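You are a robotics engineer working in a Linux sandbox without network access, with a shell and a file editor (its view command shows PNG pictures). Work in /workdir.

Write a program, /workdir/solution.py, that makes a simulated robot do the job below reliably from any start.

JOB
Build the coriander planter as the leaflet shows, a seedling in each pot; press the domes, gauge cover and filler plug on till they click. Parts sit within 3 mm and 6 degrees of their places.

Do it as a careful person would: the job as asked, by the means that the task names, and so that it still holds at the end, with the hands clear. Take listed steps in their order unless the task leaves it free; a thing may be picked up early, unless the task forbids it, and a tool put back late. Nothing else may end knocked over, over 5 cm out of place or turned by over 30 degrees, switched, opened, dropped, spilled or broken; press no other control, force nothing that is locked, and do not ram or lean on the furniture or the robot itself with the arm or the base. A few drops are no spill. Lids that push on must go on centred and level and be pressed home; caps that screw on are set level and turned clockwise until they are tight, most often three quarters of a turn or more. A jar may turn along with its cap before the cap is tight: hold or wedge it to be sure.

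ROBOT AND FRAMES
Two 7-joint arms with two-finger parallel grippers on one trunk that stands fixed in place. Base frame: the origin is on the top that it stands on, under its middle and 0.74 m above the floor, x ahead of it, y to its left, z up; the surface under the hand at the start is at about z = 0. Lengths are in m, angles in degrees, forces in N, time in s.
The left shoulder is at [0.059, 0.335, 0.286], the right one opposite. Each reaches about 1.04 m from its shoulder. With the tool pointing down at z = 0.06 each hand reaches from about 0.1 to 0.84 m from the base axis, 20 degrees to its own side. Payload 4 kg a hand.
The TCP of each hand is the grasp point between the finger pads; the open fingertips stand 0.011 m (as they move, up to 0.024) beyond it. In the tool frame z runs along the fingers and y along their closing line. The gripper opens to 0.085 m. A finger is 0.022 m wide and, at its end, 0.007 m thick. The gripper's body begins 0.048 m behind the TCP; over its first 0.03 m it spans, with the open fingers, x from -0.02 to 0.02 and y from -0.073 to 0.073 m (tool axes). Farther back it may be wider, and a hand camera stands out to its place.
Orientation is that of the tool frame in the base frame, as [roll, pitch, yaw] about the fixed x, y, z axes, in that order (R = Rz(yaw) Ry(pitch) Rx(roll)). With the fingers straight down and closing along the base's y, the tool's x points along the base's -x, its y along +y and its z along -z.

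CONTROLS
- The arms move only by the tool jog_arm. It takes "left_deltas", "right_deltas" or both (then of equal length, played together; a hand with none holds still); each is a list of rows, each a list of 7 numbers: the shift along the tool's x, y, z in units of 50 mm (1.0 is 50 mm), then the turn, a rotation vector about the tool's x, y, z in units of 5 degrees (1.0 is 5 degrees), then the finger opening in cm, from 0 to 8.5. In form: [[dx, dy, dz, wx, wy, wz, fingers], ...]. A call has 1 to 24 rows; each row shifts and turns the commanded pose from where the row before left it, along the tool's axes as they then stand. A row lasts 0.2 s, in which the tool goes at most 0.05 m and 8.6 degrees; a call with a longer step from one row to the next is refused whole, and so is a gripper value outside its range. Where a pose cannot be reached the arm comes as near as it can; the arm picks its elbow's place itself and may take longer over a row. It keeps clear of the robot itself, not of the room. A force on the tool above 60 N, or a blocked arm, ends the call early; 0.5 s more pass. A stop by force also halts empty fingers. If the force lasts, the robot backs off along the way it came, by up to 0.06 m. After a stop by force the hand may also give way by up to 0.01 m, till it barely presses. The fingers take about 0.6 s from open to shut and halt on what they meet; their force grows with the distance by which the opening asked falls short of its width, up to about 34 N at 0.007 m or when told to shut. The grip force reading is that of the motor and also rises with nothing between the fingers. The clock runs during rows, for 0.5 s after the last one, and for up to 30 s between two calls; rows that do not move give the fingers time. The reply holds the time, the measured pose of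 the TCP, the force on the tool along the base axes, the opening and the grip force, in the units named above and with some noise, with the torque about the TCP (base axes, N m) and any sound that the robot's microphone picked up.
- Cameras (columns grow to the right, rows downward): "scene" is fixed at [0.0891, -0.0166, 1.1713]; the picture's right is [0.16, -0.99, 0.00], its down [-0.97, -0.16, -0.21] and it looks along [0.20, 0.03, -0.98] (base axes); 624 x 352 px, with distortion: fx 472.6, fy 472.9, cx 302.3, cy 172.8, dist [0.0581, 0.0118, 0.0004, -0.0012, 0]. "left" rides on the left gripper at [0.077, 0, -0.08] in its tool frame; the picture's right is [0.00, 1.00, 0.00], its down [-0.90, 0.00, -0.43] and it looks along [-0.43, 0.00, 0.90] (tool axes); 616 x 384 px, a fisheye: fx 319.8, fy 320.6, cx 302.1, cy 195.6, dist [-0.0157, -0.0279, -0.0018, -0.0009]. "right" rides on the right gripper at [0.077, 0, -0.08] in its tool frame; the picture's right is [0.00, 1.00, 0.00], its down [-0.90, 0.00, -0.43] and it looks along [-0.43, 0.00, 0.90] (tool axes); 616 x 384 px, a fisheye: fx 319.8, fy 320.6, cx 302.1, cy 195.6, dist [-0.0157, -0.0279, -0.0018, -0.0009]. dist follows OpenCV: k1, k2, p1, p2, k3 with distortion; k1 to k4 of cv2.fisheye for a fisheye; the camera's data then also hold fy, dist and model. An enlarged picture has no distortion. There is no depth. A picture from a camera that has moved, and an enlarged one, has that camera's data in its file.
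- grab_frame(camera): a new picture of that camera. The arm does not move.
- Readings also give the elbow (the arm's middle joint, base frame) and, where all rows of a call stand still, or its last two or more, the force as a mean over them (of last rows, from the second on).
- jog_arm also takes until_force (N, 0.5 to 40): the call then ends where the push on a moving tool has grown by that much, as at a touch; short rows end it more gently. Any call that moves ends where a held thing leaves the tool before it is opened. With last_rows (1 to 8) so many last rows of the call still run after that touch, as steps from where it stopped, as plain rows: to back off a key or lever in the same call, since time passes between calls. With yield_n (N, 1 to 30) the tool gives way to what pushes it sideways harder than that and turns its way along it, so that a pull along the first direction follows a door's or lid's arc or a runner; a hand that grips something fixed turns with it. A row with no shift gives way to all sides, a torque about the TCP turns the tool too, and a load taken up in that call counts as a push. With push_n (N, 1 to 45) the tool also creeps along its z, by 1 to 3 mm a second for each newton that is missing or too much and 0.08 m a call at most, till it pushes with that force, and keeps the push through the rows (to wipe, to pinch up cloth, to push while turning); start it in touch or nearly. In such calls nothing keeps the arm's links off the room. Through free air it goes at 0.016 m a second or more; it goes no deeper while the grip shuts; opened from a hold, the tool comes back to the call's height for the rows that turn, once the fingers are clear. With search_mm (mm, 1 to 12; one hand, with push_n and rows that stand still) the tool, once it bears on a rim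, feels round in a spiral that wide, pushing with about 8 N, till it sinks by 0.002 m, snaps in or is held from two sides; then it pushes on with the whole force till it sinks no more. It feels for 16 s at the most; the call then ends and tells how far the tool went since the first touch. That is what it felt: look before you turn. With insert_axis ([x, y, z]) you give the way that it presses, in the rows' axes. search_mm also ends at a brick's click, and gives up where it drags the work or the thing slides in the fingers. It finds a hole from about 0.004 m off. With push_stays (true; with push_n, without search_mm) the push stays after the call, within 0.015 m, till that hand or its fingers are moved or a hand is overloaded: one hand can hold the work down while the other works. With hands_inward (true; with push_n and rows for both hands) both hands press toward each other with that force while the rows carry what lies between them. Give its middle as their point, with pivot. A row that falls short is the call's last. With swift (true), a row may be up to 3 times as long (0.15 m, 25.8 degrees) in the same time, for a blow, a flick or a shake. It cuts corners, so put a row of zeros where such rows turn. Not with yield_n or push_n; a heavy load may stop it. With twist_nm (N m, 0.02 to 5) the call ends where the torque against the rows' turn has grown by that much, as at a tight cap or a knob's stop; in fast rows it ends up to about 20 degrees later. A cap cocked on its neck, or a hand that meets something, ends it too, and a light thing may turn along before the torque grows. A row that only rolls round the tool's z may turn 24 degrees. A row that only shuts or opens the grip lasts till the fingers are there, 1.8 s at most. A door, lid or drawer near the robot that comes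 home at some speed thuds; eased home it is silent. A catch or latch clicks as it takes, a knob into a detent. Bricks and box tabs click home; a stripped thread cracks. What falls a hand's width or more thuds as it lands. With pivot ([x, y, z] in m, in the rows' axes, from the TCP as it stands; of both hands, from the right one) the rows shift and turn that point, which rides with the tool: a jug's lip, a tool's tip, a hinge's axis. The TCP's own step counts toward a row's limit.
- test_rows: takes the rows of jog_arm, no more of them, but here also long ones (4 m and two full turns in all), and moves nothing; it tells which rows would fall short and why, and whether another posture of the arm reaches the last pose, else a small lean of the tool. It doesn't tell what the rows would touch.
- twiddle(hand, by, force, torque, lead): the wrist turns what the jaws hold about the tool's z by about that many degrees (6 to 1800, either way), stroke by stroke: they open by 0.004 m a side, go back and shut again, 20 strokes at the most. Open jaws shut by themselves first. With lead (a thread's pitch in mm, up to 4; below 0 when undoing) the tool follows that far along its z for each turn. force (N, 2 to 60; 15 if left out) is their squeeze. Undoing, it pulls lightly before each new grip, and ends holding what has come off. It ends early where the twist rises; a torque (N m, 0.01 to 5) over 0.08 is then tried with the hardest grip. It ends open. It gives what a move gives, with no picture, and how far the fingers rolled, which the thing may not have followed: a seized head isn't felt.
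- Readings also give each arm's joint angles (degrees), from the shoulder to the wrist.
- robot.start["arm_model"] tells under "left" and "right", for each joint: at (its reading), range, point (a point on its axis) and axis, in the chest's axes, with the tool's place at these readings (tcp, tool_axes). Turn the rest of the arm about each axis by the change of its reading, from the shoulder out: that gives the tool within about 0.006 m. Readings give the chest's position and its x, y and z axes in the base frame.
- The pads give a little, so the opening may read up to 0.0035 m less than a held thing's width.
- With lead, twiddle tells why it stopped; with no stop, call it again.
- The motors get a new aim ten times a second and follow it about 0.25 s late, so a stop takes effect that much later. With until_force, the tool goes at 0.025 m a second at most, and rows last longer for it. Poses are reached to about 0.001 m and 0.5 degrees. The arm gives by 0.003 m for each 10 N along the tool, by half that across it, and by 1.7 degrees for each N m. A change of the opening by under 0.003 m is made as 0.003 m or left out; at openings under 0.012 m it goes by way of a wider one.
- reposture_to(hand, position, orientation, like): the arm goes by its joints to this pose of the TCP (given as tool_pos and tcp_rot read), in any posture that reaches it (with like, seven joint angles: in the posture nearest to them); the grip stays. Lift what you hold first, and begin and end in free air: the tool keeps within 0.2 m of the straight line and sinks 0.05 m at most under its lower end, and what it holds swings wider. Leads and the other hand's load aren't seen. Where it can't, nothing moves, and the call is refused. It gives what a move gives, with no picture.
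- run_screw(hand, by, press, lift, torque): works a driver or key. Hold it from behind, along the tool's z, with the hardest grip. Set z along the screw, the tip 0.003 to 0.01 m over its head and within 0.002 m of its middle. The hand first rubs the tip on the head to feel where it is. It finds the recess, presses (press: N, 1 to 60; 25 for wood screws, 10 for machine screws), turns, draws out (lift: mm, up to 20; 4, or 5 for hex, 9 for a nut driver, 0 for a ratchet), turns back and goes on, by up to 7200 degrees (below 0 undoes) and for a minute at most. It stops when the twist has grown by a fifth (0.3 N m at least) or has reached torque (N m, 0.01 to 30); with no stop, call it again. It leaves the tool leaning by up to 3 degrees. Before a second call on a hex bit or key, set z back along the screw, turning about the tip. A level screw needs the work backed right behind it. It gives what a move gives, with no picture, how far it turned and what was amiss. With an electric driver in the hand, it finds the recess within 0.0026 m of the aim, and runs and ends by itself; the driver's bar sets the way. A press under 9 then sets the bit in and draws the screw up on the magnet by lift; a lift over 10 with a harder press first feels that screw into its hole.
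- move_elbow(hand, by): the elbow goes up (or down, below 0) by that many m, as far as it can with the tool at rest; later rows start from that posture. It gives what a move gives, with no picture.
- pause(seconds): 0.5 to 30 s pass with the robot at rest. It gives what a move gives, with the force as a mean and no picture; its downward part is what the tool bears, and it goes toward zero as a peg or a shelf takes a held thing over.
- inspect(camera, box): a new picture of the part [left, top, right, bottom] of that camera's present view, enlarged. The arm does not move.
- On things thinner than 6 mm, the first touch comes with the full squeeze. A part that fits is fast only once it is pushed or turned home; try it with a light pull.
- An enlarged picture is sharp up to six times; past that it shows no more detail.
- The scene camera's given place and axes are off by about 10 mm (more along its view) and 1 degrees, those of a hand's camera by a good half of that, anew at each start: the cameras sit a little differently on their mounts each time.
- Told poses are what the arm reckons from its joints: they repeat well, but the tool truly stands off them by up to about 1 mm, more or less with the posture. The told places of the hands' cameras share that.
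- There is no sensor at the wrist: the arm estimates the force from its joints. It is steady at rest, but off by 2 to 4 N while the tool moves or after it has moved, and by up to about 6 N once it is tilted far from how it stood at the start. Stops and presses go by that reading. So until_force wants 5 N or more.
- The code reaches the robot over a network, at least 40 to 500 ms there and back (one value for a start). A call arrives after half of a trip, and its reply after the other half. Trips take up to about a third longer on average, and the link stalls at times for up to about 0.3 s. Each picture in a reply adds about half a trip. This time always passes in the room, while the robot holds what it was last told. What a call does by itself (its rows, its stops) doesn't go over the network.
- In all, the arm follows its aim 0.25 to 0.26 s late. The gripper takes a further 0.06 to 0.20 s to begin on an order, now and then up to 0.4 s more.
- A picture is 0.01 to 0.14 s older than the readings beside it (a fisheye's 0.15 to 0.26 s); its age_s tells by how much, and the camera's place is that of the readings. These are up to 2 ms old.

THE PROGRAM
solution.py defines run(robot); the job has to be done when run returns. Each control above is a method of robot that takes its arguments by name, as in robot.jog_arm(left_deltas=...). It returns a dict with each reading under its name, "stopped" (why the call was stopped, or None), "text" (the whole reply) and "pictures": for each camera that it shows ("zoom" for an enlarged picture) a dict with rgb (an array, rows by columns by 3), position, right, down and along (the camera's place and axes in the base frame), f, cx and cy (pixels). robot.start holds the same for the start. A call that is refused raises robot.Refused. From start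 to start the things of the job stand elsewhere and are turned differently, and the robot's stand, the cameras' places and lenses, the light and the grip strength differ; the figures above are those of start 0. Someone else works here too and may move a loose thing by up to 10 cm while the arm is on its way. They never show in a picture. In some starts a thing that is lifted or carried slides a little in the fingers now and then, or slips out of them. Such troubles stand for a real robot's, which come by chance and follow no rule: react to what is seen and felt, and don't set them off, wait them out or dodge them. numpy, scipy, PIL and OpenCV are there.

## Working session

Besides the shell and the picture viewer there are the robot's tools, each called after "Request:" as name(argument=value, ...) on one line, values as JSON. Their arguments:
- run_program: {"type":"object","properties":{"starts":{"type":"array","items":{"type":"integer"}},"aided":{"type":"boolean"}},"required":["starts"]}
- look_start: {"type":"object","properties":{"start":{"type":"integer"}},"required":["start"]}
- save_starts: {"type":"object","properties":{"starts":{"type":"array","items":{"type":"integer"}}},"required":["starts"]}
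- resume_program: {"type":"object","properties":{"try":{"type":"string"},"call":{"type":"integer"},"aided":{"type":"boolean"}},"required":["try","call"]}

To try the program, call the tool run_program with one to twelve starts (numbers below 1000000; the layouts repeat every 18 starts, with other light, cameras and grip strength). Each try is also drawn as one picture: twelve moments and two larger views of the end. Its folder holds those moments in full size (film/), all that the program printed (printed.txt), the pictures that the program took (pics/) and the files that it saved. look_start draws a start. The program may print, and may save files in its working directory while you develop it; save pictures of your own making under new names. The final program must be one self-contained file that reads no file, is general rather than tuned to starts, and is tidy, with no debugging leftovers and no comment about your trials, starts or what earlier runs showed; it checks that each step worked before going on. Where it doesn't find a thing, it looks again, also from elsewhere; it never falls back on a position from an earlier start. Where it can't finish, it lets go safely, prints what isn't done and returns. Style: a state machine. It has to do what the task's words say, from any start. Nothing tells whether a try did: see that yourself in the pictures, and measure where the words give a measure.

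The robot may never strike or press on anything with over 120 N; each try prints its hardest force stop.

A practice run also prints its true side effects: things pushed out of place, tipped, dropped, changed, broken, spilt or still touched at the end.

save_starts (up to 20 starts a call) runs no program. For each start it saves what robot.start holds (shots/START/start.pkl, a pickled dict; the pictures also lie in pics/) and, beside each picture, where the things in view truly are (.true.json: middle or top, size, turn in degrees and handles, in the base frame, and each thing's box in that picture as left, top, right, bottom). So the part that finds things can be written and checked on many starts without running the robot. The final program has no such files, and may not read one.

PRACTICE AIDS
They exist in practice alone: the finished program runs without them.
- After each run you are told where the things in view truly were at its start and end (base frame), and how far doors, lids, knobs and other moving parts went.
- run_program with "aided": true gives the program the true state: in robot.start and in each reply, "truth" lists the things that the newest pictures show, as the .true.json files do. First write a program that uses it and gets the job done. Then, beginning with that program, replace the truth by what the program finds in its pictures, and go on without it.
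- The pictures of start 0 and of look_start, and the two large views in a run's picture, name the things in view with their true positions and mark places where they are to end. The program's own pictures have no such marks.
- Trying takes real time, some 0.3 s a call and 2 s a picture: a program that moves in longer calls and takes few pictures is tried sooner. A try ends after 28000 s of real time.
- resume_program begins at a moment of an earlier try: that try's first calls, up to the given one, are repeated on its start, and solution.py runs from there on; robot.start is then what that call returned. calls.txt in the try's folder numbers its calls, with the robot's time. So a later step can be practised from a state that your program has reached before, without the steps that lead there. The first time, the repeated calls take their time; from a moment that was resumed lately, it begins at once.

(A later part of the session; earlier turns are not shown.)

Request:
run_program(starts=[77,88,100,86,89,74,80,87,84,85,83,78])

```text
start 77: the program ran to its end; ended at 1996 s after 884 calls; force stops 0; side effects: none; picture: runs/022_start77/film.png
truly, at the start (base frame, m): planter deck middle [0.455, 0.015, 0.028], turned -90.0 degrees; clay wick middle [0.268, -0.25, 0.03], turned 36.0 degrees; plant pot middle [0.137, 0.357, 0.023], turned -84.0 degrees; coriander seedling middle [0.128, 0.185, 0.018], turned 91.0 degrees; clay wick middle [0.172, -0.044, 0.006], turned 90.0 degrees; plant pot middle [0.424, 0.491, 0.023], turned -3.0 degrees; coriander seedling middle [0.462, 0.36, 0.059], turned 52.0 degrees; clay wick middle [0.248, -0.22, 0.03], turned -139.0 degrees; plant pot middle [0.379, 0.306, 0.038], turned 160.0 degrees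; coriander seedling middle [0.347, 0.38, 0.059], turned 180.0 degrees; clay wick middle [0.297, -0.339, 0.03], turned 75.0 degrees; plant pot middle [0.275, 0.369, 0.038], turned 92.0 degrees; coriander seedling middle [0.481, 0.216, 0.059], turned -177.0 degrees; gauge float middle [0.27, -0.37, 0.067], turned -90.0 degrees; plant dome middle [0.443, -0.248, 0.038], turned 103.0 degrees; plant dome middle [0.148, -0.33, 0.026], turned -160.0 degrees
truly, at the end (base frame, m): planter deck middle [0.29, 0.015, 0.09], turned -90.0 degrees; clay wick middle [0.291, 0.076, 0.036], turned 73.0 degrees; plant pot middle [0.289, -0.058, 0.077], turned -21.0 degrees; coriander seedling middle [0.289, -0.057, 0.102], turned 116.0 degrees; clay wick middle [0.29, -0.057, 0.036], turned 38.0 degrees; plant pot middle [0.291, 0.074, 0.077], turned 86.0 degrees; coriander seedling middle [0.29, 0.074, 0.102], turned -35.0 degrees; clay wick middle [0.291, 0.141, 0.036], turned -153.0 degrees; plant pot middle [0.29, 0.142, 0.077], turned 109.0 degrees; coriander seedling middle [0.29, 0.007, 0.102], turned 96.0 degrees; clay wick middle [0.291, 0.009, 0.036], turned 61.0 degrees; plant pot middle [0.291, 0.008, 0.077], turned 117.0 degrees; coriander seedling middle [0.29, 0.144, 0.102], turned 150.0 degrees; gauge float middle [0.315, -0.122, 0.073], turned -21.0 degrees; plant dome middle [0.29, 0.142, 0.13], turned -100.0 degrees; plant dome middle [0.289, -0.058, 0.13], turned 83.0 degrees
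grasp: the fingers missed the pot
reset: the right arm took another posture than planned
reset: the right arm stopped on its way (stopped in row 6 (right hand): the arm was blocked (upper arm on something outside); the commanded pose is now the measured one)
The planter is built.

start 88: the program ran to its end; ended at 1515 s after 753 calls; force stops 0; side effects: none; picture: runs/022_start88/film.png
truly, at the start (base frame, m): planter deck middle [0.455, 0.015, 0.028], turned -90.0 degrees; clay wick middle [0.346, -0.418, 0.018], turned -180.0 degrees; plant pot middle [0.129, 0.265, 0.023], turned 62.0 degrees; coriander seedling middle [0.195, 0.129, 0.059], turned 102.0 degrees; clay wick middle [0.206, -0.344, 0.03], turned -130.0 degrees; plant pot middle [0.318, 0.275, 0.038], turned -90.0 degrees; coriander seedling middle [0.505, 0.347, 0.059], turned -2.0 degrees; clay wick middle [0.353, -0.319, 0.03], turned 172.0 degrees; plant pot middle [0.488, 0.256, 0.038], turned -89.0 degrees; coriander seedling middle [0.265, 0.497, 0.018], turned -173.0 degrees; clay wick middle [0.452, -0.185, 0.03], turned -29.0 degrees; plant pot middle [0.39, 0.364, 0.038], turned -178.0 degrees; coriander seedling middle [0.124, 0.417, 0.018], turned 87.0 degrees; gauge float middle [0.27, -0.37, 0.067], turned -90.0 degrees; plant dome middle [0.515, -0.527, 0.026], turned 129.0 degrees; plant dome middle [0.07, -0.233, 0.026], turned 172.0 degrees
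truly, at the end (base frame, m): planter deck middle [0.288, 0.016, 0.09], turned -90.0 degrees; clay wick middle [0.287, 0.01, 0.036], turned -77.0 degrees; plant pot middle [0.289, -0.054, 0.077], turned 135.0 degrees; coriander seedling middle [0.288, 0.076, 0.102], turned 70.0 degrees; clay wick middle [0.287, -0.056, 0.036], turned -119.0 degrees; plant pot middle [0.29, 0.01, 0.077], turned -127.0 degrees; coriander seedling middle [0.29, 0.145, 0.102], turned 2.0 degrees; clay wick middle [0.287, 0.076, 0.036], turned -111.0 degrees; plant pot middle [0.289, 0.144, 0.077], turned -142.0 degrees; coriander seedling middle [0.29, 0.011, 0.102], turned 67.0 degrees; clay wick middle [0.288, 0.142, 0.036], turned -3.0 degrees; plant pot middle [0.288, 0.077, 0.077], turned 128.0 degrees; coriander seedling middle [0.289, -0.055, 0.102], turned 172.0 degrees; gauge float middle [0.313, -0.119, 0.073], turned -81.0 degrees; plant dome middle [0.289, 0.144, 0.13], turned 140.0 degrees; plant dome middle [0.289, -0.054, 0.13], turned 23.0 degrees
reset: the right arm stopped on its way (stopped in row 3 (right hand): the arm was blocked (upper arm on something outside); the commanded pose is now the measured one)
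The planter is built.

start 100: the program ran to its end; ended at 2155 s after 945 calls; force stops 0; side effects: none; picture: runs/022_start100/film.png
truly, at the start (base frame, m): planter deck middle [0.401, -0.059, 0.028], turned 81.0 degrees; clay wick middle [0.34, -0.282, 0.03], turned 141.0 degrees; plant pot middle [0.081, 0.082, 0.023], turned 84.0 degrees; coriander seedling middle [0.07, 0.249, 0.018], turned 73.0 degrees; clay wick middle [0.228, -0.392, 0.03], turned 115.0 degrees; plant pot middle [0.251, 0.227, 0.038], turned 85.0 degrees; coriander seedling middle [0.313, 0.317, 0.059], turned -179.0 degrees; clay wick middle [0.498, -0.492, 0.018], turned 12.0 degrees; plant pot middle [0.226, 0.141, 0.038], turned -25.0 degrees; coriander seedling middle [0.391, 0.354, 0.047], turned -81.0 degrees; clay wick middle [0.151, -0.468, 0.03], turned 92.0 degrees; plant pot middle [0.442, 0.199, 0.038], turned 27.0 degrees; coriander seedling middle [0.152, 0.176, 0.059], turned -94.0 degrees; gauge float middle [0.22, -0.47, 0.067], turned -90.0 degrees; plant dome middle [0.309, -0.606, 0.026], turned -101.0 degrees; plant dome middle [0.008, -0.159, 0.026], turned -178.0 degrees
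truly, at the end (base frame, m): planter deck middle [0.241, -0.084, 0.09], turned -90.0 degrees; clay wick middle [0.24, -0.025, 0.036], turned -139.0 degrees; plant pot middle [0.241, -0.157, 0.077], turned -68.0 degrees; coriander seedling middle [0.243, -0.158, 0.102], turned 36.0 degrees; clay wick middle [0.24, -0.157, 0.036], turned 154.0 degrees; plant pot middle [0.242, -0.089, 0.077], turned 95.0 degrees; coriander seedling middle [0.24, -0.026, 0.102], turned 84.0 degrees; clay wick middle [0.24, 0.042, 0.036], turned 122.0 degrees; plant pot middle [0.241, -0.025, 0.077], turned -16.0 degrees; coriander seedling middle [0.24, 0.043, 0.102], turned -157.0 degrees; clay wick middle [0.241, -0.09, 0.036], turned 161.0 degrees; plant pot middle [0.242, 0.042, 0.077], turned -13.0 degrees; coriander seedling middle [0.243, -0.09, 0.102], turned -129.0 degrees; gauge float middle [0.265, -0.221, 0.073], turned -7.0 degrees; plant dome middle [0.242, -0.089, 0.13], turned 15.0 degrees; plant dome middle [0.008, -0.159, 0.026], turned -178.0 degrees
choose: no seedling can be taken
reset: the right arm stopped on its way (stopped in row 3 (right hand): the arm was blocked (upper arm on something outside); the commanded pose is now the measured one)
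Not fitted: dome

start 86: the program ran to its end; ended at 1656 s after 739 calls; force stops 0; side effects: none; picture: runs/022_start86/film.png
truly, at the start (base frame, m): planter deck middle [0.455, 0.015, 0.028], turned -90.0 degrees; clay wick middle [0.392, -0.225, 0.03], turned 143.0 degrees; plant pot middle [0.134, 0.392, 0.023], turned -90.0 degrees; coriander seedling middle [0.503, 0.264, 0.059], turned 77.0 degrees; clay wick middle [0.17, -0.052, 0.018], turned -107.0 degrees; plant pot middle [0.194, 0.256, 0.038], turned -118.0 degrees; coriander seedling middle [0.445, 0.224, 0.059], turned 10.0 degrees; clay wick middle [0.158, -0.163, 0.006], turned 85.0 degrees; plant pot middle [0.524, 0.396, 0.038], turned 100.0 degrees; coriander seedling middle [0.404, 0.451, 0.047], turned -77.0 degrees; clay wick middle [0.381, -0.383, 0.03], turned -39.0 degrees; plant pot middle [0.399, 0.365, 0.038], turned 74.0 degrees; coriander seedling middle [0.341, 0.233, 0.059], turned -87.0 degrees; gauge float middle [0.27, -0.37, 0.067], turned -90.0 degrees; plant dome middle [0.165, -0.402, 0.033], turned 96.0 degrees; plant dome middle [0.174, -0.235, 0.034], turned -96.0 degrees
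truly, at the end (base frame, m): planter deck middle [0.291, 0.015, 0.09], turned -90.0 degrees; clay wick middle [0.29, 0.009, 0.036], turned -162.0 degrees; plant pot middle [0.29, -0.057, 0.077], turned 57.0 degrees; coriander seedling middle [0.29, 0.141, 0.102], turned 42.0 degrees; clay wick middle [0.29, 0.074, 0.036], turned -116.0 degrees; plant pot middle [0.291, 0.011, 0.077], turned -141.0 degrees; coriander seedling middle [0.289, 0.075, 0.102], turned -21.0 degrees; clay wick middle [0.29, -0.058, 0.036], turned 168.0 degrees; plant pot middle [0.291, 0.142, 0.077], turned 25.0 degrees; coriander seedling middle [0.29, -0.056, 0.102], turned 162.0 degrees; clay wick middle [0.29, 0.141, 0.036], turned 93.0 degrees; plant pot middle [0.29, 0.076, 0.077], turned 6.0 degrees; coriander seedling middle [0.292, 0.01, 0.102], turned -123.0 degrees; gauge float middle [0.315, -0.121, 0.073], turned 11.0 degrees; plant dome middle [0.29, -0.057, 0.13], turned -159.0 degrees; plant dome middle [0.291, 0.011, 0.13], turned 118.0 degrees
choose: no dome can be taken
The planter is built.

start 89: the program ran to its end; ended at 1513 s after 756 calls; force stops 0; side effects: none; picture: runs/022_start89/film.png
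truly, at the start (base frame, m): planter deck middle [0.455, 0.015, 0.028], turned -90.0 degrees; clay wick middle [0.504, -0.3, 0.03], turned -154.0 degrees; plant pot middle [0.263, 0.253, 0.038], turned 158.0 degrees; coriander seedling middle [0.171, 0.247, 0.047], turned 77.0 degrees; clay wick middle [0.174, -0.31, 0.018], turned 138.0 degrees; plant pot middle [0.499, 0.479, 0.023], turned 5.0 degrees; coriander seedling middle [0.318, 0.433, 0.059], turned 127.0 degrees; clay wick middle [0.331, -0.437, 0.006], turned 9.0 degrees; plant pot middle [0.373, 0.294, 0.038], turned -30.0 degrees; coriander seedling middle [0.416, 0.503, 0.018], turned 177.0 degrees; clay wick middle [0.493, -0.397, 0.03], turned 3.0 degrees; plant pot middle [0.496, 0.234, 0.038], turned -104.0 degrees; coriander seedling middle [0.226, 0.374, 0.059], turned -110.0 degrees; gauge float middle [0.27, -0.37, 0.067], turned -90.0 degrees; plant dome middle [0.188, -0.253, 0.038], turned 57.0 degrees; plant dome middle [0.37, -0.241, 0.038], turned -152.0 degrees
truly, at the end (base frame, m): planter deck middle [0.291, 0.016, 0.09], turned -90.0 degrees; clay wick middle [0.29, 0.142, 0.036], turned -98.0 degrees; plant pot middle [0.292, 0.011, 0.077], turned 152.0 degrees; coriander seedling middle [0.288, 0.075, 0.102], turned 111.0 degrees; clay wick middle [0.291, -0.056, 0.036], turned -75.0 degrees; plant pot middle [0.291, -0.057, 0.077], turned -42.0 degrees; coriander seedling middle [0.292, 0.14, 0.102], turned 62.0 degrees; clay wick middle [0.29, 0.009, 0.036], turned 67.0 degrees; plant pot middle [0.289, 0.077, 0.077], turned -54.0 degrees; coriander seedling middle [0.29, -0.058, 0.102], turned -23.0 degrees; clay wick middle [0.291, 0.076, 0.036], turned 51.0 degrees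; plant pot middle [0.292, 0.142, 0.077], turned -140.0 degrees; coriander seedling middle [0.292, 0.01, 0.102], turned 148.0 degrees; gauge float middle [0.315, -0.121, 0.073], turned 5.0 degrees; plant dome middle [0.289, 0.077, 0.13], turned 83.0 degrees; plant dome middle [0.292, 0.011, 0.13], turned -168.0 degrees
reach: the right arm finds no way to the wick
reach: the left arm finds no way to the wick
The planter is built.

start 74: the program ran to its end; ended at 1541 s after 775 calls; force stops 0; side effects: none; picture: runs/022_start74/film.png
truly, at the start (base frame, m): planter deck middle [0.405, -0.035, 0.028], turned -90.0 degrees; clay wick middle [0.296, -0.289, 0.03], turned 11.0 degrees; plant pot middle [0.08, 0.231, 0.023], turned -116.0 degrees; coriander seedling middle [0.235, 0.236, 0.059], turned -127.0 degrees; clay wick middle [0.251, -0.399, 0.03], turned -24.0 degrees; plant pot middle [0.464, 0.448, 0.023], turned -4.0 degrees; coriander seedling middle [0.227, 0.312, 0.059], turned -76.0 degrees; clay wick middle [0.306, -0.332, 0.03], turned -90.0 degrees; plant pot middle [0.351, 0.225, 0.038], turned -90.0 degrees; coriander seedling middle [0.277, 0.18, 0.059], turned 176.0 degrees; clay wick middle [0.293, -0.37, 0.03], turned -34.0 degrees; plant pot middle [0.472, 0.238, 0.038], turned -167.0 degrees; coriander seedling middle [0.386, 0.384, 0.059], turned -33.0 degrees; gauge float middle [0.22, -0.42, 0.067], turned -90.0 degrees; plant dome middle [0.229, -0.277, 0.038], turned 134.0 degrees; plant dome middle [0.089, -0.469, 0.026], turned -152.0 degrees
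truly, at the end (base frame, m): planter deck middle [0.24, -0.035, 0.09], turned -90.0 degrees; clay wick middle [0.241, 0.025, 0.036], turned -3.0 degrees; plant pot middle [0.239, -0.107, 0.077], turned -135.0 degrees; coriander seedling middle [0.241, -0.039, 0.102], turned -123.0 degrees; clay wick middle [0.241, -0.107, 0.036], turned 115.0 degrees; plant pot middle [0.242, -0.039, 0.077], turned -99.0 degrees; coriander seedling middle [0.239, -0.107, 0.102], turned -101.0 degrees; clay wick middle [0.24, 0.092, 0.036], turned -75.0 degrees; plant pot middle [0.242, 0.026, 0.077], turned 175.0 degrees; coriander seedling middle [0.241, 0.025, 0.102], turned 144.0 degrees; clay wick middle [0.24, -0.04, 0.036], turned 2.0 degrees; plant pot middle [0.242, 0.09, 0.077], turned 119.0 degrees; coriander seedling middle [0.241, 0.09, 0.102], turned -119.0 degrees; gauge float middle [0.263, -0.171, 0.073], turned 3.0 degrees; plant dome middle [0.242, 0.09, 0.13], turned -136.0 degrees; plant dome middle [0.239, -0.107, 0.13], turned -66.0 degrees
reset: the right arm stopped on its way (stopped in row 5 (right hand): the arm was blocked; the commanded pose is now the measured one)
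grasp: the fingers missed the pot
The planter is built.

start 80: the program ran to its end; ended at 1472 s after 728 calls; force stops 0; side effects: none; picture: runs/022_start80/film.png
truly, at the start (base frame, m): planter deck middle [0.405, -0.085, 0.028], turned -90.0 degrees; clay wick middle [0.128, -0.229, 0.018], turned -110.0 degrees; plant pot middle [0.149, 0.184, 0.038], turned 47.0 degrees; coriander seedling middle [0.216, 0.351, 0.047], turned 169.0 degrees; clay wick middle [0.319, -0.131, 0.03], turned 134.0 degrees; plant pot middle [0.081, -0.033, 0.023], turned -89.0 degrees; coriander seedling middle [0.246, 0.21, 0.059], turned 78.0 degrees; clay wick middle [0.359, -0.495, 0.03], turned -106.0 degrees; plant pot middle [0.343, 0.258, 0.038], turned -2.0 degrees; coriander seedling middle [0.392, 0.4, 0.018], turned -1.0 degrees; clay wick middle [0.154, -0.325, 0.03], turned 92.0 degrees; plant pot middle [0.473, 0.185, 0.038], turned -84.0 degrees; coriander seedling middle [0.311, 0.332, 0.059], turned 9.0 degrees; gauge float middle [0.22, -0.47, 0.067], turned -90.0 degrees; plant dome middle [0.277, -0.482, 0.038], turned -39.0 degrees; plant dome middle [0.216, -0.319, 0.038], turned 157.0 degrees
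truly, at the end (base frame, m): planter deck middle [0.24, -0.084, 0.09], turned -90.0 degrees; clay wick middle [0.24, -0.091, 0.036], turned -38.0 degrees; plant pot middle [0.24, -0.089, 0.077], turned -1.0 degrees; coriander seedling middle [0.24, -0.09, 0.102], turned 144.0 degrees; clay wick middle [0.24, -0.025, 0.036], turned 159.0 degrees; plant pot middle [0.238, -0.155, 0.077], turned -130.0 degrees; coriander seedling middle [0.241, 0.043, 0.102], turned 84.0 degrees; clay wick middle [0.239, 0.041, 0.036], turned 80.0 degrees; plant pot middle [0.242, -0.024, 0.077], turned -20.0 degrees; coriander seedling middle [0.237, -0.154, 0.102], turned -75.0 degrees; clay wick middle [0.24, -0.157, 0.036], turned -35.0 degrees; plant pot middle [0.24, 0.043, 0.077], turned -140.0 degrees; coriander seedling middle [0.241, -0.026, 0.102], turned -33.0 degrees; gauge float middle [0.262, -0.221, 0.073], turned 11.0 degrees; plant dome middle [0.238, -0.155, 0.13], turned 55.0 degrees; plant dome middle [0.24, 0.043, 0.13], turned 113.0 degrees
The planter is built.

start 87: the program ran to its end; ended at 1555 s after 686 calls; force stops 0; side effects: none; picture: runs/022_start87/film.png
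truly, at the start (base frame, m): planter deck middle [0.455, -0.085, 0.028], turned -90.0 degrees; clay wick middle [0.235, -0.291, 0.03], turned -172.0 degrees; plant pot middle [0.195, 0.152, 0.038], turned -83.0 degrees; coriander seedling middle [0.12, 0.034, 0.018], turned -93.0 degrees; clay wick middle [0.317, -0.28, 0.03], turned 180.0 degrees; plant pot middle [0.214, 0.333, 0.038], turned -65.0 degrees; coriander seedling middle [0.25, 0.219, 0.059], turned 118.0 degrees; clay wick middle [0.285, -0.424, 0.03], turned 41.0 degrees; plant pot middle [0.429, 0.167, 0.038], turned -74.0 degrees; coriander seedling middle [0.51, 0.35, 0.047], turned -95.0 degrees; clay wick middle [0.451, -0.306, 0.03], turned 114.0 degrees; plant pot middle [0.298, 0.393, 0.023], turned 47.0 degrees; coriander seedling middle [0.442, 0.255, 0.059], turned -31.0 degrees; gauge float middle [0.27, -0.47, 0.067], turned -90.0 degrees; plant dome middle [0.231, -0.354, 0.038], turned -52.0 degrees; plant dome middle [0.318, -0.335, 0.051], turned -90.0 degrees
truly, at the end (base frame, m): planter deck middle [0.291, -0.085, 0.09], turned -90.0 degrees; clay wick middle [0.291, -0.091, 0.036], turned -156.0 degrees; plant pot middle [0.292, -0.024, 0.077], turned -148.0 degrees; coriander seedling middle [0.292, -0.157, 0.102], turned 160.0 degrees; plant pot middle [0.292, -0.091, 0.077], turned -87.0 degrees; coriander seedling middle [0.292, -0.092, 0.102], turned 86.0 degrees; clay wick middle [0.291, -0.157, 0.036], turned 152.0 degrees; plant pot middle [0.29, 0.042, 0.077], turned -112.0 degrees; coriander seedling middle [0.29, -0.024, 0.102], turned -167.0 degrees; clay wick middle [0.29, 0.042, 0.036], turned -170.0 degrees; plant pot middle [0.292, -0.157, 0.077],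 turned -121.0 degrees; coriander seedling middle [0.29, 0.042, 0.102], turned -65.0 degrees; gauge float middle [0.316, -0.222, 0.073], turned -31.0 degrees; plant dome middle [0.292, -0.157, 0.13], turned 59.0 degrees; plant dome middle [0.29, 0.042, 0.13], turned -42.0 degrees; plant dome middle [0.292, -0.024, 0.13], turned -47.0 degrees
The planter is built.

start 84: the program ran to its end; ended at 1725 s after 812 calls; force stops 0; side effects: none; picture: runs/022_start84/film.png
truly, at the start (base frame, m): planter deck middle [0.437, 0.045, 0.028], turned 84.0 degrees; clay wick middle [0.401, -0.31, 0.03], turned 138.0 degrees; plant pot middle [0.138, 0.304, 0.023], turned 114.0 degrees; coriander seedling middle [0.474, 0.288, 0.059], turned 13.0 degrees; clay wick middle [0.223, -0.377, 0.03], turned -140.0 degrees; plant pot middle [0.134, 0.196, 0.023], turned -88.0 degrees; coriander seedling middle [0.397, 0.451, 0.047], turned -85.0 degrees; clay wick middle [0.206, -0.309, 0.03], turned 47.0 degrees; plant pot middle [0.313, 0.258, 0.038], turned 52.0 degrees; coriander seedling middle [0.401, 0.37, 0.059], turned -90.0 degrees; clay wick middle [0.289, -0.335, 0.03], turned 108.0 degrees; plant pot middle [0.314, 0.402, 0.038], turned 106.0 degrees; coriander seedling middle [0.598, 0.326, 0.018], turned 68.0 degrees; gauge float middle [0.27, -0.37, 0.067], turned -90.0 degrees; plant dome middle [0.199, -0.247, 0.038], turned 46.0 degrees; plant dome middle [0.394, -0.238, 0.038], turned 80.0 degrees
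truly, at the end (base frame, m): planter deck middle [0.291, 0.015, 0.09], turned -90.0 degrees; clay wick middle [0.29, 0.141, 0.036], turned -123.0 degrees; plant pot middle [0.29, -0.056, 0.077], turned -110.0 degrees; coriander seedling middle [0.292, 0.142, 0.102], turned -12.0 degrees; clay wick middle [0.29, -0.058, 0.036], turned -118.0 degrees; plant pot middle [0.29, 0.009, 0.077], turned 168.0 degrees; coriander seedling middle [0.291, 0.009, 0.102], turned 160.0 degrees; clay wick middle [0.291, 0.074, 0.036], turned 79.0 degrees; plant pot middle [0.292, 0.075, 0.077], turned 56.0 degrees; coriander seedling middle [0.292, 0.073, 0.102], turned -158.0 degrees; clay wick middle [0.291, 0.009, 0.036], turned -159.0 degrees; plant pot middle [0.292, 0.141, 0.077], turned 20.0 degrees; coriander seedling middle [0.29, -0.056, 0.102], turned 20.0 degrees; gauge float middle [0.314, -0.121, 0.073], turned -32.0 degrees; plant dome middle [0.29, -0.056, 0.13], turned 100.0 degrees; plant dome middle [0.29, 0.009, 0.13], turned 167.0 degrees
grasp: the fingers missed the filler plug
The planter is built.

start 85: the program ran to its end; ended at 2121 s after 945 calls; force stops 0; side effects: none; picture: runs/022_start85/film.png
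truly, at the start (base frame, m): planter deck middle [0.455, -0.135, 0.028], turned -90.0 degrees; clay wick middle [0.54, -0.378, 0.018], turned 128.0 degrees; plant pot middle [0.131, 0.06, 0.023], turned -95.0 degrees; coriander seedling middle [0.112, 0.194, 0.018], turned -88.0 degrees; clay wick middle [0.418, -0.457, 0.03], turned -107.0 degrees; plant pot middle [0.25, 0.262, 0.038], turned -23.0 degrees; coriander seedling middle [0.549, 0.238, 0.047], turned -84.0 degrees; clay wick middle [0.464, -0.333, 0.03], turned 176.0 degrees; plant pot middle [0.437, 0.323, 0.023], turned -40.0 degrees; coriander seedling middle [0.496, 0.358, 0.018], turned -178.0 degrees; clay wick middle [0.526, -0.428, 0.03], turned 148.0 degrees; plant pot middle [0.484, 0.125, 0.038], turned -90.0 degrees; coriander seedling middle [0.179, 0.302, 0.047], turned 101.0 degrees; gauge float middle [0.27, -0.52, 0.067], turned -90.0 degrees; plant dome middle [0.097, -0.128, 0.026], turned 160.0 degrees; plant dome middle [0.32, -0.404, 0.038], turned -14.0 degrees
truly, at the end (base frame, m): planter deck middle [0.29, -0.136, 0.09], turned -90.0 degrees; clay wick middle [0.291, -0.141, 0.036], turned -158.0 degrees; plant pot middle [0.289, -0.207, 0.077], turned 130.0 degrees; coriander seedling middle [0.288, -0.208, 0.102], turned 19.0 degrees; clay wick middle [0.291, -0.208, 0.036], turned -50.0 degrees; plant pot middle [0.289, -0.076, 0.077], turned -65.0 degrees; coriander seedling middle [0.29, -0.01, 0.102], turned -141.0 degrees; clay wick middle [0.29, -0.009, 0.036], turned -160.0 degrees; plant pot middle [0.289, -0.143, 0.077], turned 98.0 degrees; coriander seedling middle [0.288, -0.142, 0.102], turned 24.0 degrees; clay wick middle [0.291, -0.075, 0.036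], turned -139.0 degrees; plant pot middle [0.289, -0.011, 0.077], turned -140.0 degrees; coriander seedling middle [0.29, -0.075, 0.102], turned 95.0 degrees; gauge float middle [0.315, -0.271, 0.073], turned -15.0 degrees; plant dome middle [0.29, 0.137, 0.038], turned -70.0 degrees; plant dome middle [0.289, -0.011, 0.13], turned 71.0 degrees
reset: the left hand lost its part
Not fitted: dome

start 83: the program ran to its end; ended at 1662 s after 814 calls; force stops 0; side effects: none; picture: runs/022_start83/film.png
truly, at the start (base frame, m): planter deck middle [0.467, 0.035, 0.028], turned 96.0 degrees; clay wick middle [0.52, -0.309, 0.03], turned -78.0 degrees; plant pot middle [0.147, 0.197, 0.023], turned 34.0 degrees; coriander seedling middle [0.124, 0.242, 0.018], turned 100.0 degrees; clay wick middle [0.433, -0.401, 0.03], turned -36.0 degrees; plant pot middle [0.278, 0.284, 0.038], turned -29.0 degrees; coriander seedling middle [0.335, 0.408, 0.059], turned 54.0 degrees; clay wick middle [0.182, -0.391, 0.018], turned 178.0 degrees; plant pot middle [0.401, 0.275, 0.038], turned -90.0 degrees; coriander seedling middle [0.268, 0.416, 0.059], turned 130.0 degrees; clay wick middle [0.232, -0.382, 0.03], turned 59.0 degrees; plant pot middle [0.516, 0.429, 0.038], turned 5.0 degrees; coriander seedling middle [0.451, 0.401, 0.059], turned -95.0 degrees; gauge float middle [0.27, -0.37, 0.067], turned -90.0 degrees; plant dome middle [0.195, -0.283, 0.038], turned -12.0 degrees; plant dome middle [0.656, -0.329, 0.026], turned 23.0 degrees
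truly, at the end (base frame, m): planter deck middle [0.29, 0.015, 0.09], turned -90.0 degrees; clay wick middle [0.29, 0.076, 0.036], turned 13.0 degrees; plant pot middle [0.289, -0.059, 0.077], turned -144.0 degrees; coriander seedling middle [0.289, -0.058, 0.102], turned -170.0 degrees; clay wick middle [0.29, 0.141, 0.036], turned 107.0 degrees; plant pot middle [0.292, 0.008, 0.077], turned -20.0 degrees; coriander seedling middle [0.292, 0.077, 0.102], turned -17.0 degrees; clay wick middle [0.291, 0.009, 0.036], turned -143.0 degrees; plant pot middle [0.29, 0.142, 0.077], turned -103.0 degrees; coriander seedling middle [0.292, 0.007, 0.102], turned 164.0 degrees; clay wick middle [0.291, -0.056, 0.036], turned -143.0 degrees; plant pot middle [0.291, 0.077, 0.077], turned -71.0 degrees; coriander seedling middle [0.291, 0.143, 0.102], turned -163.0 degrees; gauge float middle [0.315, -0.12, 0.073], turned -37.0 degrees; plant dome middle [0.289, -0.059, 0.13], turned 173.0 degrees; plant dome middle [0.292, 0.008, 0.13], turned 125.0 degrees
reach: the left arm finds no way to the wick
grasp: the fingers missed the dome
The planter is built.

start 78: the program ran to its end; ended at 2209 s after 927 calls; force stops 0; side effects: none; picture: runs/022_start78/film.png
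truly, at the start (base frame, m): planter deck middle [0.455, -0.085, 0.028], turned -90.0 degrees; clay wick middle [0.171, -0.438, 0.018], turned -39.0 degrees; plant pot middle [0.27, 0.169, 0.038], turned -66.0 degrees; coriander seedling middle [0.142, 0.26, 0.018], turned -54.0 degrees; clay wick middle [0.549, -0.319, 0.018], turned 83.0 degrees; plant pot middle [0.476, 0.263, 0.038], turned -92.0 degrees; coriander seedling middle [0.449, 0.405, 0.018], turned -7.0 degrees; clay wick middle [0.221, -0.467, 0.03], turned 90.0 degrees; plant pot middle [0.156, -0.076, 0.023], turned -47.0 degrees; coriander seedling middle [0.261, 0.397, 0.018], turned -2.0 degrees; clay wick middle [0.233, -0.279, 0.03], turned -50.0 degrees; plant pot middle [0.486, 0.154, 0.038], turned -90.0 degrees; coriander seedling middle [0.387, 0.351, 0.047], turned -154.0 degrees; gauge float middle [0.27, -0.47, 0.067], turned -90.0 degrees; plant dome middle [0.096, -0.14, 0.026], turned 14.0 degrees; plant dome middle [0.305, -0.297, 0.038], turned -5.0 degrees
truly, at the end (base frame, m): planter deck middle [0.291, -0.083, 0.09], turned -90.0 degrees; clay wick middle [0.29, -0.09, 0.036], turned 31.0 degrees; plant pot middle [0.19, 0.161, 0.032], turned -115.0 degrees; coriander seedling middle [0.292, -0.157, 0.102], turned 114.0 degrees; clay wick middle [0.29, 0.043, 0.036], turned 116.0 degrees; plant pot middle [0.293, -0.023, 0.077], turned -126.0 degrees; coriander seedling middle [0.154, 0.17, 0.025], turned -103.0 degrees; clay wick middle [0.291, -0.156, 0.036], turned -33.0 degrees; plant pot middle [0.291, -0.156, 0.077], turned -35.0 degrees; coriander seedling middle [0.292, -0.021, 0.102], turned 163.0 degrees; plant pot middle [0.293, 0.043, 0.077], turned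 -125.0 degrees; coriander seedling middle [0.293, 0.043, 0.102], turned 122.0 degrees; gauge float middle [0.314, -0.219, 0.073], turned -10.0 degrees; plant dome middle [0.096, -0.14, 0.026], turned 14.0 degrees; plant dome middle [0.293, 0.043, 0.13], turned -157.0 degrees; plant dome middle [0.139, 0.173, 0.028], turned 74.0 degrees
grasp: the fingers missed the deck
grasp: the right hand lost its part
press: the dome does not click
reset: the spot for the dome is not free
reset: the spot for the dome is not free
reset: the spot for the dome is not free
reset: the spot for the dome is not free
reset: the spot for the dome is not free
reset: the spot for the dome is not free
reset: the spot for the dome is not free
reset: the spot for the dome is not free
reset: the spot for the dome is not free
reset: the spot for the dome is not free
reset: the spot for the dome is not free
reset: the spot for the dome is not free
reset: the spot for the dome is not free
reset: the spot for the dome is not free
reset: the spot for the dome is not free
reset: the spot for the dome is not free
reset: the spot for the dome is not free
Not fitted: dome, dome
```

```bash
cd /workdir && cp -r src src_old6 && grep -n "SETBACK\|END\|leant\|blocked\|elbow off\|thud\|REFUSED" runs/022*/log.txt | cut -c1-260 | grep -v "not free" | head -80; cat lg.sh
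```

```text
runs/022_start100/log.txt:49:[ 195.8 c64 cpu181]     elbow off [-36.5, -110.3, -18.2] room 152.3 [69.1, -17.8, 83.8, 132.9, -8.9, 50.4, 133.4]
runs/022_start100/log.txt:73:[ 258.1 c87 cpu202]     elbow off [-21.2, -6.1, -0.1] room 29.6 [-77.2, 18.9, -1.8, 133.7, -10.0, 46.3, -15.9]
runs/022_start100/log.txt:165:[ 482.1 c188 cpu251]     elbow off [16.8, 9.1, -12.6] room 104.8 [18.4, 34.8, 78.8, 119.9, -22.9, 72.1, -131.0]
runs/022_start100/log.txt:185:[ 532.7 c212 cpu259]     elbow off [-11.7, 16.1, 2.4] room 213.9 [74.5, -8.4, 41.6, 127.4, 6.2, 59.1, -141.0]
runs/022_start100/log.txt:202:[ 555.0 c225 cpu261]     elbow off [-15.2, -19.9, 3.4] room 140.2 [11.3, 8.3, 45.2, 122.7, 10.9, 50.9, -62.1]
runs/022_start100/log.txt:223:[ 615.9 c251 cpu277]     elbow off [-41.2, 31.1, -29.5] room 267.1 [79.7, 58.9, 44.5, 105.9, 9.4, 58.7, -128.0]
runs/022_start100/log.txt:259:[ 703.0 c290 cpu288]     elbow off [27.5, -293.7, -109.8] room -0.6 [109.2, -44.8, 81.9, 117.2, 36.0, 86.0, 105.0]
runs/022_start100/log.txt:269:[ 734.9 c302 cpu295] REFUSED reposture_to it found no way there; nothing moved {'position': [0.567, -0.51, 0.297], 'orientation': [142.467, -39.522, 30.029], 'like': [30.629, 12.45, 58.85, 125.825, 65.14, -13.45, -32.189]} [[9.8, 
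runs/022_start100/log.txt:337:[ 878.8 c373 cpu318]     elbow off [-23.9, -6.6, 8.2] room 300.0 [36.3, 25.1, -36.5, 105.9, 17.9, 54.7, -110.7]
runs/022_start100/log.txt:353:[ 900.9 c384 cpu323] REFUSED reposture_to it found no way there; nothing moved {'position': [0.598, 0.021, 0.862], 'orientation': [79.469, -46.041, 132.116], 'like': [92.537, 15.125, 88.951, 63.35, 108.077, -28.798, -88.171]} [[-2
runs/022_start100/log.txt:493:[1210.0 c531 cpu376]     elbow off [-24.2, -9.6, 5.6] room 300.0 [14.0, 12.7, -61.4, 129.3, 12.1, 70.3, -150.7]
runs/022_start100/log.txt:494:[1213.9 c534 cpu380] SETBACK choose no seedling can be taken
runs/022_start100/log.txt:629:[1532.1 c686 cpu419]     elbow off [-20.2, -2.0, 2.1] room 49.7 [-41.9, 7.1, 44.3, 133.5, -47.2, 50.5, 152.3]
runs/022_start100/log.txt:638:[1567.3 c697 cpu425]     elbow off [-10.5, -17.7, -9.8] room -2.0 [126.0, -57.1, 146.3, 110.8, -23.9, 60.8, 143.6]
runs/022_start100/log.txt:640:[1567.3 c699 cpu425]     jog_arm {'until_force': 7} [392.8, -265.4, 73.4] F [1.3, 0.0, 4.8] gap 0.0499 the right upper arm leant on something, up to 42 N
runs/022_start100/log.txt:641:[1570.3 c700 cpu425]     jog_arm {'until_force': 5} [393.7, -265.2, 67.6] F [2.2, -2.8, 4.3] gap 0.0499 the right upper arm leant on something, up to 88 N | stopped in row 11 (right hand): the arm was blocked (upper arm on somethi
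runs/022_start100/log.txt:643:[1573.1 c701 cpu425]     jog_arm {} [393.8, -265.4, 67.3] F [2.4, -2.5, 4.0] gap 0.0624 the right upper arm leant on something, up to 31 N
runs/022_start100/log.txt:644:[1574.6 c702 cpu425]     jog_arm {} [392.7, -268.1, 73.4] F [-0.6, -0.7, 3.1] gap 0.0624 the right upper arm leant on something, up to 57 N | stopped in row 3 (right hand): the arm was blocked (upper arm on something outside)
runs/022_start100/log.txt:645:[1576.6 c702 cpu425]     elbow off [32.0, 15.6, -12.2] room -11.7 [127.2, -61.9, 147.7, 109.0, -21.1, 57.7, 145.1]
runs/022_start100/log.txt:646:[1576.6 c702 cpu425] SETBACK reset the right arm stopped on its way (stopped in row 3 (right hand): the arm was blocked (upper arm on something outside); the commanded pose is now the measured one)
runs/022_start100/log.txt:648:[1578.2 c704 cpu425]     jog_arm {} [396.5, -289.3, 89.5] F [0.2, -0.4, 1.9] gap 0.0745 the right upper arm leant on something, up to 56 N | stopped in row 4 (right hand): the arm was blocked
runs/022_start100/log.txt:699:[1700.9 c747 cpu432]     elbow off [31.3, 4.3, -5.2] room 137.1 [63.6, 16.2, 151.8, 137.4, -25.7, 59.0, 70.3]
runs/022_start100/log.txt:722:[1771.8 c776 cpu451]     elbow off [-27.1, 13.9, -16.0] room 56.3 [-12.2, -32.2, 103.2, 119.2, 7.8, 60.4, 101.7]
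runs/022_start100/log.txt:768:[1916.8 c832 cpu485]     elbow off [2.6, 30.1, -10.0] room 104.6 [-154.4, -32.9, -139.7, 95.0, 7.8, 68.0, -78.7]
runs/022_start100/log.txt:777:[1945.6 c848 cpu493]     elbow off [-5.6, 25.6, -7.3] room 118.2 [-141.0, -30.9, -145.4, 99.1, 14.0, 44.1, -44.6]
runs/022_start100/log.txt:782:[1961.7 c856 cpu497]     elbow off [-23.3, 39.9, -17.3] room 300.0 [-79.3, -23.7, -101.5, 128.6, 3.2, 67.5, -154.8]
runs/022_start100/log.txt:791:[1990.9 c870 cpu505]     elbow off [47.7, 64.6, 38.1] room 52.3 [-101.2, 21.4, -57.8, 123.4, 39.1, 74.4, -126.9]
runs/022_start100/log.txt:813:[2085.7 c914 cpu526]     elbow off [-10.5, -36.8, -10.9] room 80.8 [-139.5, -35.3, -144.9, 82.5, -15.7, 59.0, -14.6]
runs/022_start100/log.txt:824:[2134.1 c935 cpu534]     elbow off [-17.4, -25.7, -13.1] room 300.0 [-82.3, -26.1, -109.2, 126.3, -0.2, 68.0, -157.9]
runs/022_start100/log.txt:827:[2138.1 c937 cpu536]     elbow off [-25.6, -48.2, -23.8] room 300.0 [-70.1, -26.7, -91.9, 120.7, 0.1, 78.9, -151.4]
runs/022_start100/log.txt:831:[2154.8 c943 cpu537] END setbacks 2
runs/022_start74/log.txt:3:[  43.8 c16 cpu21]     elbow off [-27.0, -19.2, -0.8] room 300.0 [47.2, -33.6, -6.3, 127.1, 21.3, 91.9, -102.7]
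runs/022_start74/log.txt:87:[ 268.0 c106 cpu187]     jog_arm {} [492.9, -469.6, 80.1] F [-0.1, 0.6, 0.8] gap 0.0231 the right forearm leant on something, up to 45 N | stopped in row 5 (right hand): the arm was blocked
runs/022_start74/log.txt:88:[ 269.6 c106 cpu187]     elbow off [10.3, -5.7, -9.3] room -14.3 [-43.0, 40.3, -9.5, 104.9, -32.9, 43.6, 122.1]
runs/022_start74/log.txt:89:[ 269.6 c106 cpu187] SETBACK reset the right arm stopped on its way (stopped in row 5 (right hand): the arm was blocked; the commanded pose is now the measured one)
runs/022_start74/log.txt:91:[ 270.9 c108 cpu187]     jog_arm {} [482.6, -461.4, 98.7] F [0.3, 0.5, 0.2] gap 0.0353 the right forearm leant on something, up to 47 N | stopped in row 4 (right hand): the arm was blocked (forearm on something outside)
runs/022_start74/log.txt:331:[ 767.7 c372 cpu296] SETBACK grasp the fingers missed the pot
runs/022_start74/log.txt:366:[ 838.1 c411 cpu313]     elbow off [-32.2, -28.2, -12.4] room 262.7 [70.5, 46.0, 32.1, 107.5, 17.3, 58.3, -134.3]
runs/022_start74/log.txt:373:[ 850.6 c419 cpu314]     elbow off [11.2, 19.1, 4.4] room 166.7 [48.2, 30.6, 21.2, 90.2, 7.5, 77.4, -97.8]
runs/022_start74/log.txt:573:[1251.1 c627 cpu397]     elbow off [-3.9, -27.1, -7.3] room 91.1 [-24.1, 47.8, -21.9, 105.5, -23.0, 59.1, 142.3]
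runs/022_start74/log.txt:610:[1318.4 c664 cpu405]     elbow off [-4.0, -46.0, 1.3] room 136.9 [-6.8, 33.0, -1.7, 117.6, -81.9, 9.9, 8.9]
runs/022_start74/log.txt:624:[1356.4 c682 cpu411]     elbow off [10.0, 28.7, 4.7] room 106.3 [-26.3, 37.0, -6.7, 130.5, -64.6, 44.9, -19.3]
runs/022_start74/log.txt:717:[1541.3 c775 cpu430] END setbacks 2
runs/022_start77/log.txt:47:[ 183.6 c61 cpu160]     elbow off [13.7, 15.1, -6.0] room 300.0 [-30.5, 19.2, -72.0, 128.0, 16.4, 39.1, 18.9]
runs/022_start77/log.txt:51:[ 195.9 c65 cpu163]     elbow off [-34.3, -2.0, -8.0] room 300.0 [-71.0, -31.7, -150.4, 100.1, 28.6, 34.9, -99.0]
runs/022_start77/log.txt:52:[ 200.9 c67 cpu164]     elbow off [-25.7, -10.6, -9.8] room 252.6 [-96.7, -51.7, -147.5, 46.6, -14.3, 85.5, -70.5]
runs/022_start77/log.txt:113:[ 346.2 c131 cpu202]     elbow off [-23.1, -6.2, -1.2] room 300.0 [85.5, 28.2, 14.5, 115.4, -9.8, 37.2, -64.5]
runs/022_start77/log.txt:219:[ 598.5 c251 cpu243]     elbow off [-9.8, 24.1, -6.7] room 223.4 [-53.5, -16.3, -72.4, 131.0, 2.7, 61.8, -151.1]
runs/022_start77/log.txt:261:[ 695.0 c295 cpu265]     elbow off [-8.3, 56.6, -20.6] room 137.3 [-149.6, -47.7, -142.4, 97.4, -3.9, 67.8, 47.0]
runs/022_start77/log.txt:274:[ 731.2 c311 cpu268]     elbow off [3.2, 32.3, -12.8] room 100.1 [-154.9, -38.0, -140.3, 82.6, -5.0, 62.1, -38.1]
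runs/022_start77/log.txt:366:[ 936.5 c407 cpu302] SETBACK grasp the fingers missed the pot
runs/022_start77/log.txt:408:[1062.0 c458 cpu328]     elbow off [-4.6, 22.1, -5.2] room 216.5 [141.0, -34.1, 147.7, 111.5, 35.5, 53.7, 25.4]
runs/022_start77/log.txt:415:[1078.0 c465 cpu330]     elbow off [-51.0, 10.2, -29.3] room 300.0 [75.7, -62.5, 140.8, 113.4, -12.4, 57.9, 139.4]
runs/022_start77/log.txt:429:[1116.2 c482 cpu339] REFUSED reposture_to it found no way there; nothing moved {'position': [0.29, -0.057, 0.25], 'orientation': [179.997, -0.032, -120.021], 'like': [59.104, 22.113, 0.032, 89.584, -0.049, 68.286, 60.966]} [[81.5, 
runs/022_start77/log.txt:430:[1116.2 c482 cpu339] REFUSED reposture_to it found no way there; nothing moved {'position': [0.43, 0.241, 0.295], 'orientation': [-176.181, 10.637, -116.934], 'like': [70.302, 9.956, 57.616, 103.292, 1.125, 65.093, 103.333]} [[81.5
runs/022_start77/log.txt:552:[1378.9 c605 cpu380]     elbow off [-3.7, 22.1, -4.3] room 42.9 [21.2, 51.9, 16.7, 74.6, -9.2, 88.2, 9.6]
runs/022_start77/log.txt:562:[1401.2 c615 cpu384] REFUSED reposture_to it found no way there; nothing moved {'position': [0.506, -0.442, 0.263], 'orientation': [-144.714, -21.76, -71.407], 'like': [87.809, -7.566, 103.247, 129.828, 9.762, 8.141, -55.314]} [[-4
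runs/022_start77/log.txt:564:[1404.6 c616 cpu384] REFUSED reposture_to it found no way there; nothing moved {'position': [0.506, -0.442, 0.263], 'orientation': [-144.714, -21.76, -71.407], 'like': [87.809, -7.566, 103.247, 129.828, 9.762, 8.141, -55.314]} [[-4
runs/022_start77/log.txt:567:[1409.0 c619 cpu385]     reposture_to {'hand': 'right'} [591.9, -310.3, 258.2] F [0.9, 0.5, 0.3] gap 0.0524 the right upper arm leant on something, up to 59 N | stopped (right hand): the arm was blocked (upper arm on something outs
runs/022_start77/log.txt:568:[1412.9 c619 cpu385] SETBACK reset the right arm took another posture than planned
runs/022_start77/log.txt:570:[1412.9 c620 cpu385]     jog_arm {} [591.0, -309.1, 271.2] F [0.7, 0.6, -1.1] gap 0.0524 the right upper arm leant on something, up to 60 N | stopped in row 1 (right hand): the arm was blocked (upper arm on something outside)
runs/022_start77/log.txt:572:[1414.2 c621 cpu385]     jog_arm {} [448.4, 15.3, 114.6] F [-1.4, -0.4, 0.3] gap 0.0524 the right upper arm leant on something, up to 8 N
runs/022_start77/log.txt:573:[1418.2 c621 cpu385]     elbow off [4.1, -19.4, -14.5] room 60.3 [159.3, -58.6, 138.5, 126.7, 68.9, -29.8, 11.2]
runs/022_start77/log.txt:578:[1426.1 c626 cpu386]     jog_arm {} [429.2, -28.9, 88.3] F [-0.2, -0.4, 0.5] gap 0.0632 the right upper arm leant on something, up to 60 N | stopped in row 6 (right hand): the arm was blocked (upper arm on something outside)
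runs/022_start77/log.txt:579:[1428.7 c626 cpu386]     elbow off [21.1, 39.6, 5.5] room -10.3 [150.1, -69.6, 142.4, 128.3, 82.1, -36.3, 16.1]
runs/022_start77/log.txt:580:[1428.7 c626 cpu386] SETBACK reset the right arm stopped on its way (stopped in row 6 (right hand): the arm was blocked (upper arm on something outside); the commanded pose is now the measured one)
runs/022_start77/log.txt:582:[1430.0 c628 cpu386]     jog_arm {} [415.8, -42.2, 96.5] F [-0.2, -1.0, 1.1] gap 0.0751 the right upper arm leant on something, up to 63 N | stopped in row 4 (right hand): the arm was blocked (upper arm on something outside)
runs/022_start77/log.txt:649:[1599.1 c698 cpu405]     elbow off [5.6, 15.5, -12.4] room 112.6 [38.9, 42.7, 68.4, 93.0, 118.9, -68.2, -64.8]
runs/022_start77/log.txt:673:[1685.5 c731 cpu419] REFUSED reposture_to it found no way there; nothing moved {'position': [0.615, 0.162, 0.439], 'orientation': [115.24, -29.221, 115.379], 'like': [55.242, 23.083, 17.07, 89.762, 85.949, -1.416, -34.24]} [[61.5, 
runs/022_start77/log.txt:675:[1689.3 c732 cpu419] REFUSED reposture_to it found no way there; nothing moved {'position': [0.615, 0.162, 0.439], 'orientation': [115.24, -29.221, 115.379], 'like': [55.242, 23.083, 17.07, 89.762, 85.949, -1.416, -34.24]} [[61.5, 
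runs/022_start77/log.txt:678:[1694.0 c734 cpu419] REFUSED reposture_to it found no way there; nothing moved {'position': [0.289, 0.077, 0.25], 'orientation': [-179.976, 0.061, 120.303], 'like': [60.511, 24.249, 0.025, 86.247, 0.029, 69.553, 59.799]} [[61.5, -1
runs/022_start77/log.txt:679:[1694.0 c734 cpu419] REFUSED reposture_to it found no way there; nothing moved {'position': [0.575, 0.095, 0.36], 'orientation': [129.936, -9.925, 96.442], 'like': [57.856, 23.625, 8.513, 87.973, 47.015, 34.127, 8.7]} [[61.5, -11.7
runs/022_start77/log.txt:761:[1879.4 c819 cpu436]     elbow off [-8.9, 35.3, -5.7] room 233.9 [29.1, 41.8, 21.4, 123.7, -6.9, 61.6, 15.1]
runs/022_start77/log.txt:815:[1995.7 c876 cpu448] END setbacks 3
runs/022_start78/log.txt:72:[ 274.1 c88 cpu172]     elbow off [-36.2, 6.8, -16.5] room 61.4 [3.4, -28.8, 103.4, 135.3, 0.2, 62.7, 148.0]
runs/022_start78/log.txt:87:[ 334.6 c107 cpu185]     elbow off [-161.1, -64.9, -103.8] room 34.6 [19.7, -45.6, 77.7, 130.7, 25.3, 55.6, 95.0]
runs/022_start78/log.txt:110:[ 386.5 c129 cpu193]     elbow off [-22.2, -0.7, -9.8] room 26.5 [17.1, -27.5, 104.7, 131.7, -8.3, 56.7, 99.6]
runs/022_start78/log.txt:124:[ 434.7 c146 cpu202]     elbow off [56.0, 72.8, -53.1] room 207.6 [-127.8, -36.4, -80.1, 133.0, -10.9, 45.6, -100.1]
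runs/022_start78/log.txt:152:[ 505.9 c179 cpu214] SETBACK grasp the fingers missed the deck
runs/022_start78/log.txt:263:[ 758.4 c293 cpu250]     elbow off [45.2, 89.9, -10.8] room 244.2 [-111.1, -12.3, -67.0, 54.6, -37.3, 73.2, 49.8]
#!/bin/bash
# lg.sh run from to
awk -v a=${2:-0} -v b=${3:-9999} '{ if (match($0,/ c[0-9]+ cpu/)) c=substr($0,RSTART+2,RLENGTH-6)+0; if (c>=a && c<=b) print }' runs/$1/log.txt | sed -E 's/^\[ *[0-9.]+ (c[0-9]+) cpu[0-9]+\]/\1/; s/jog_arm //; s/\(right hand\)|\(left hand\)//; s/  +/ /g' | cut -c1-${W:-200}
```

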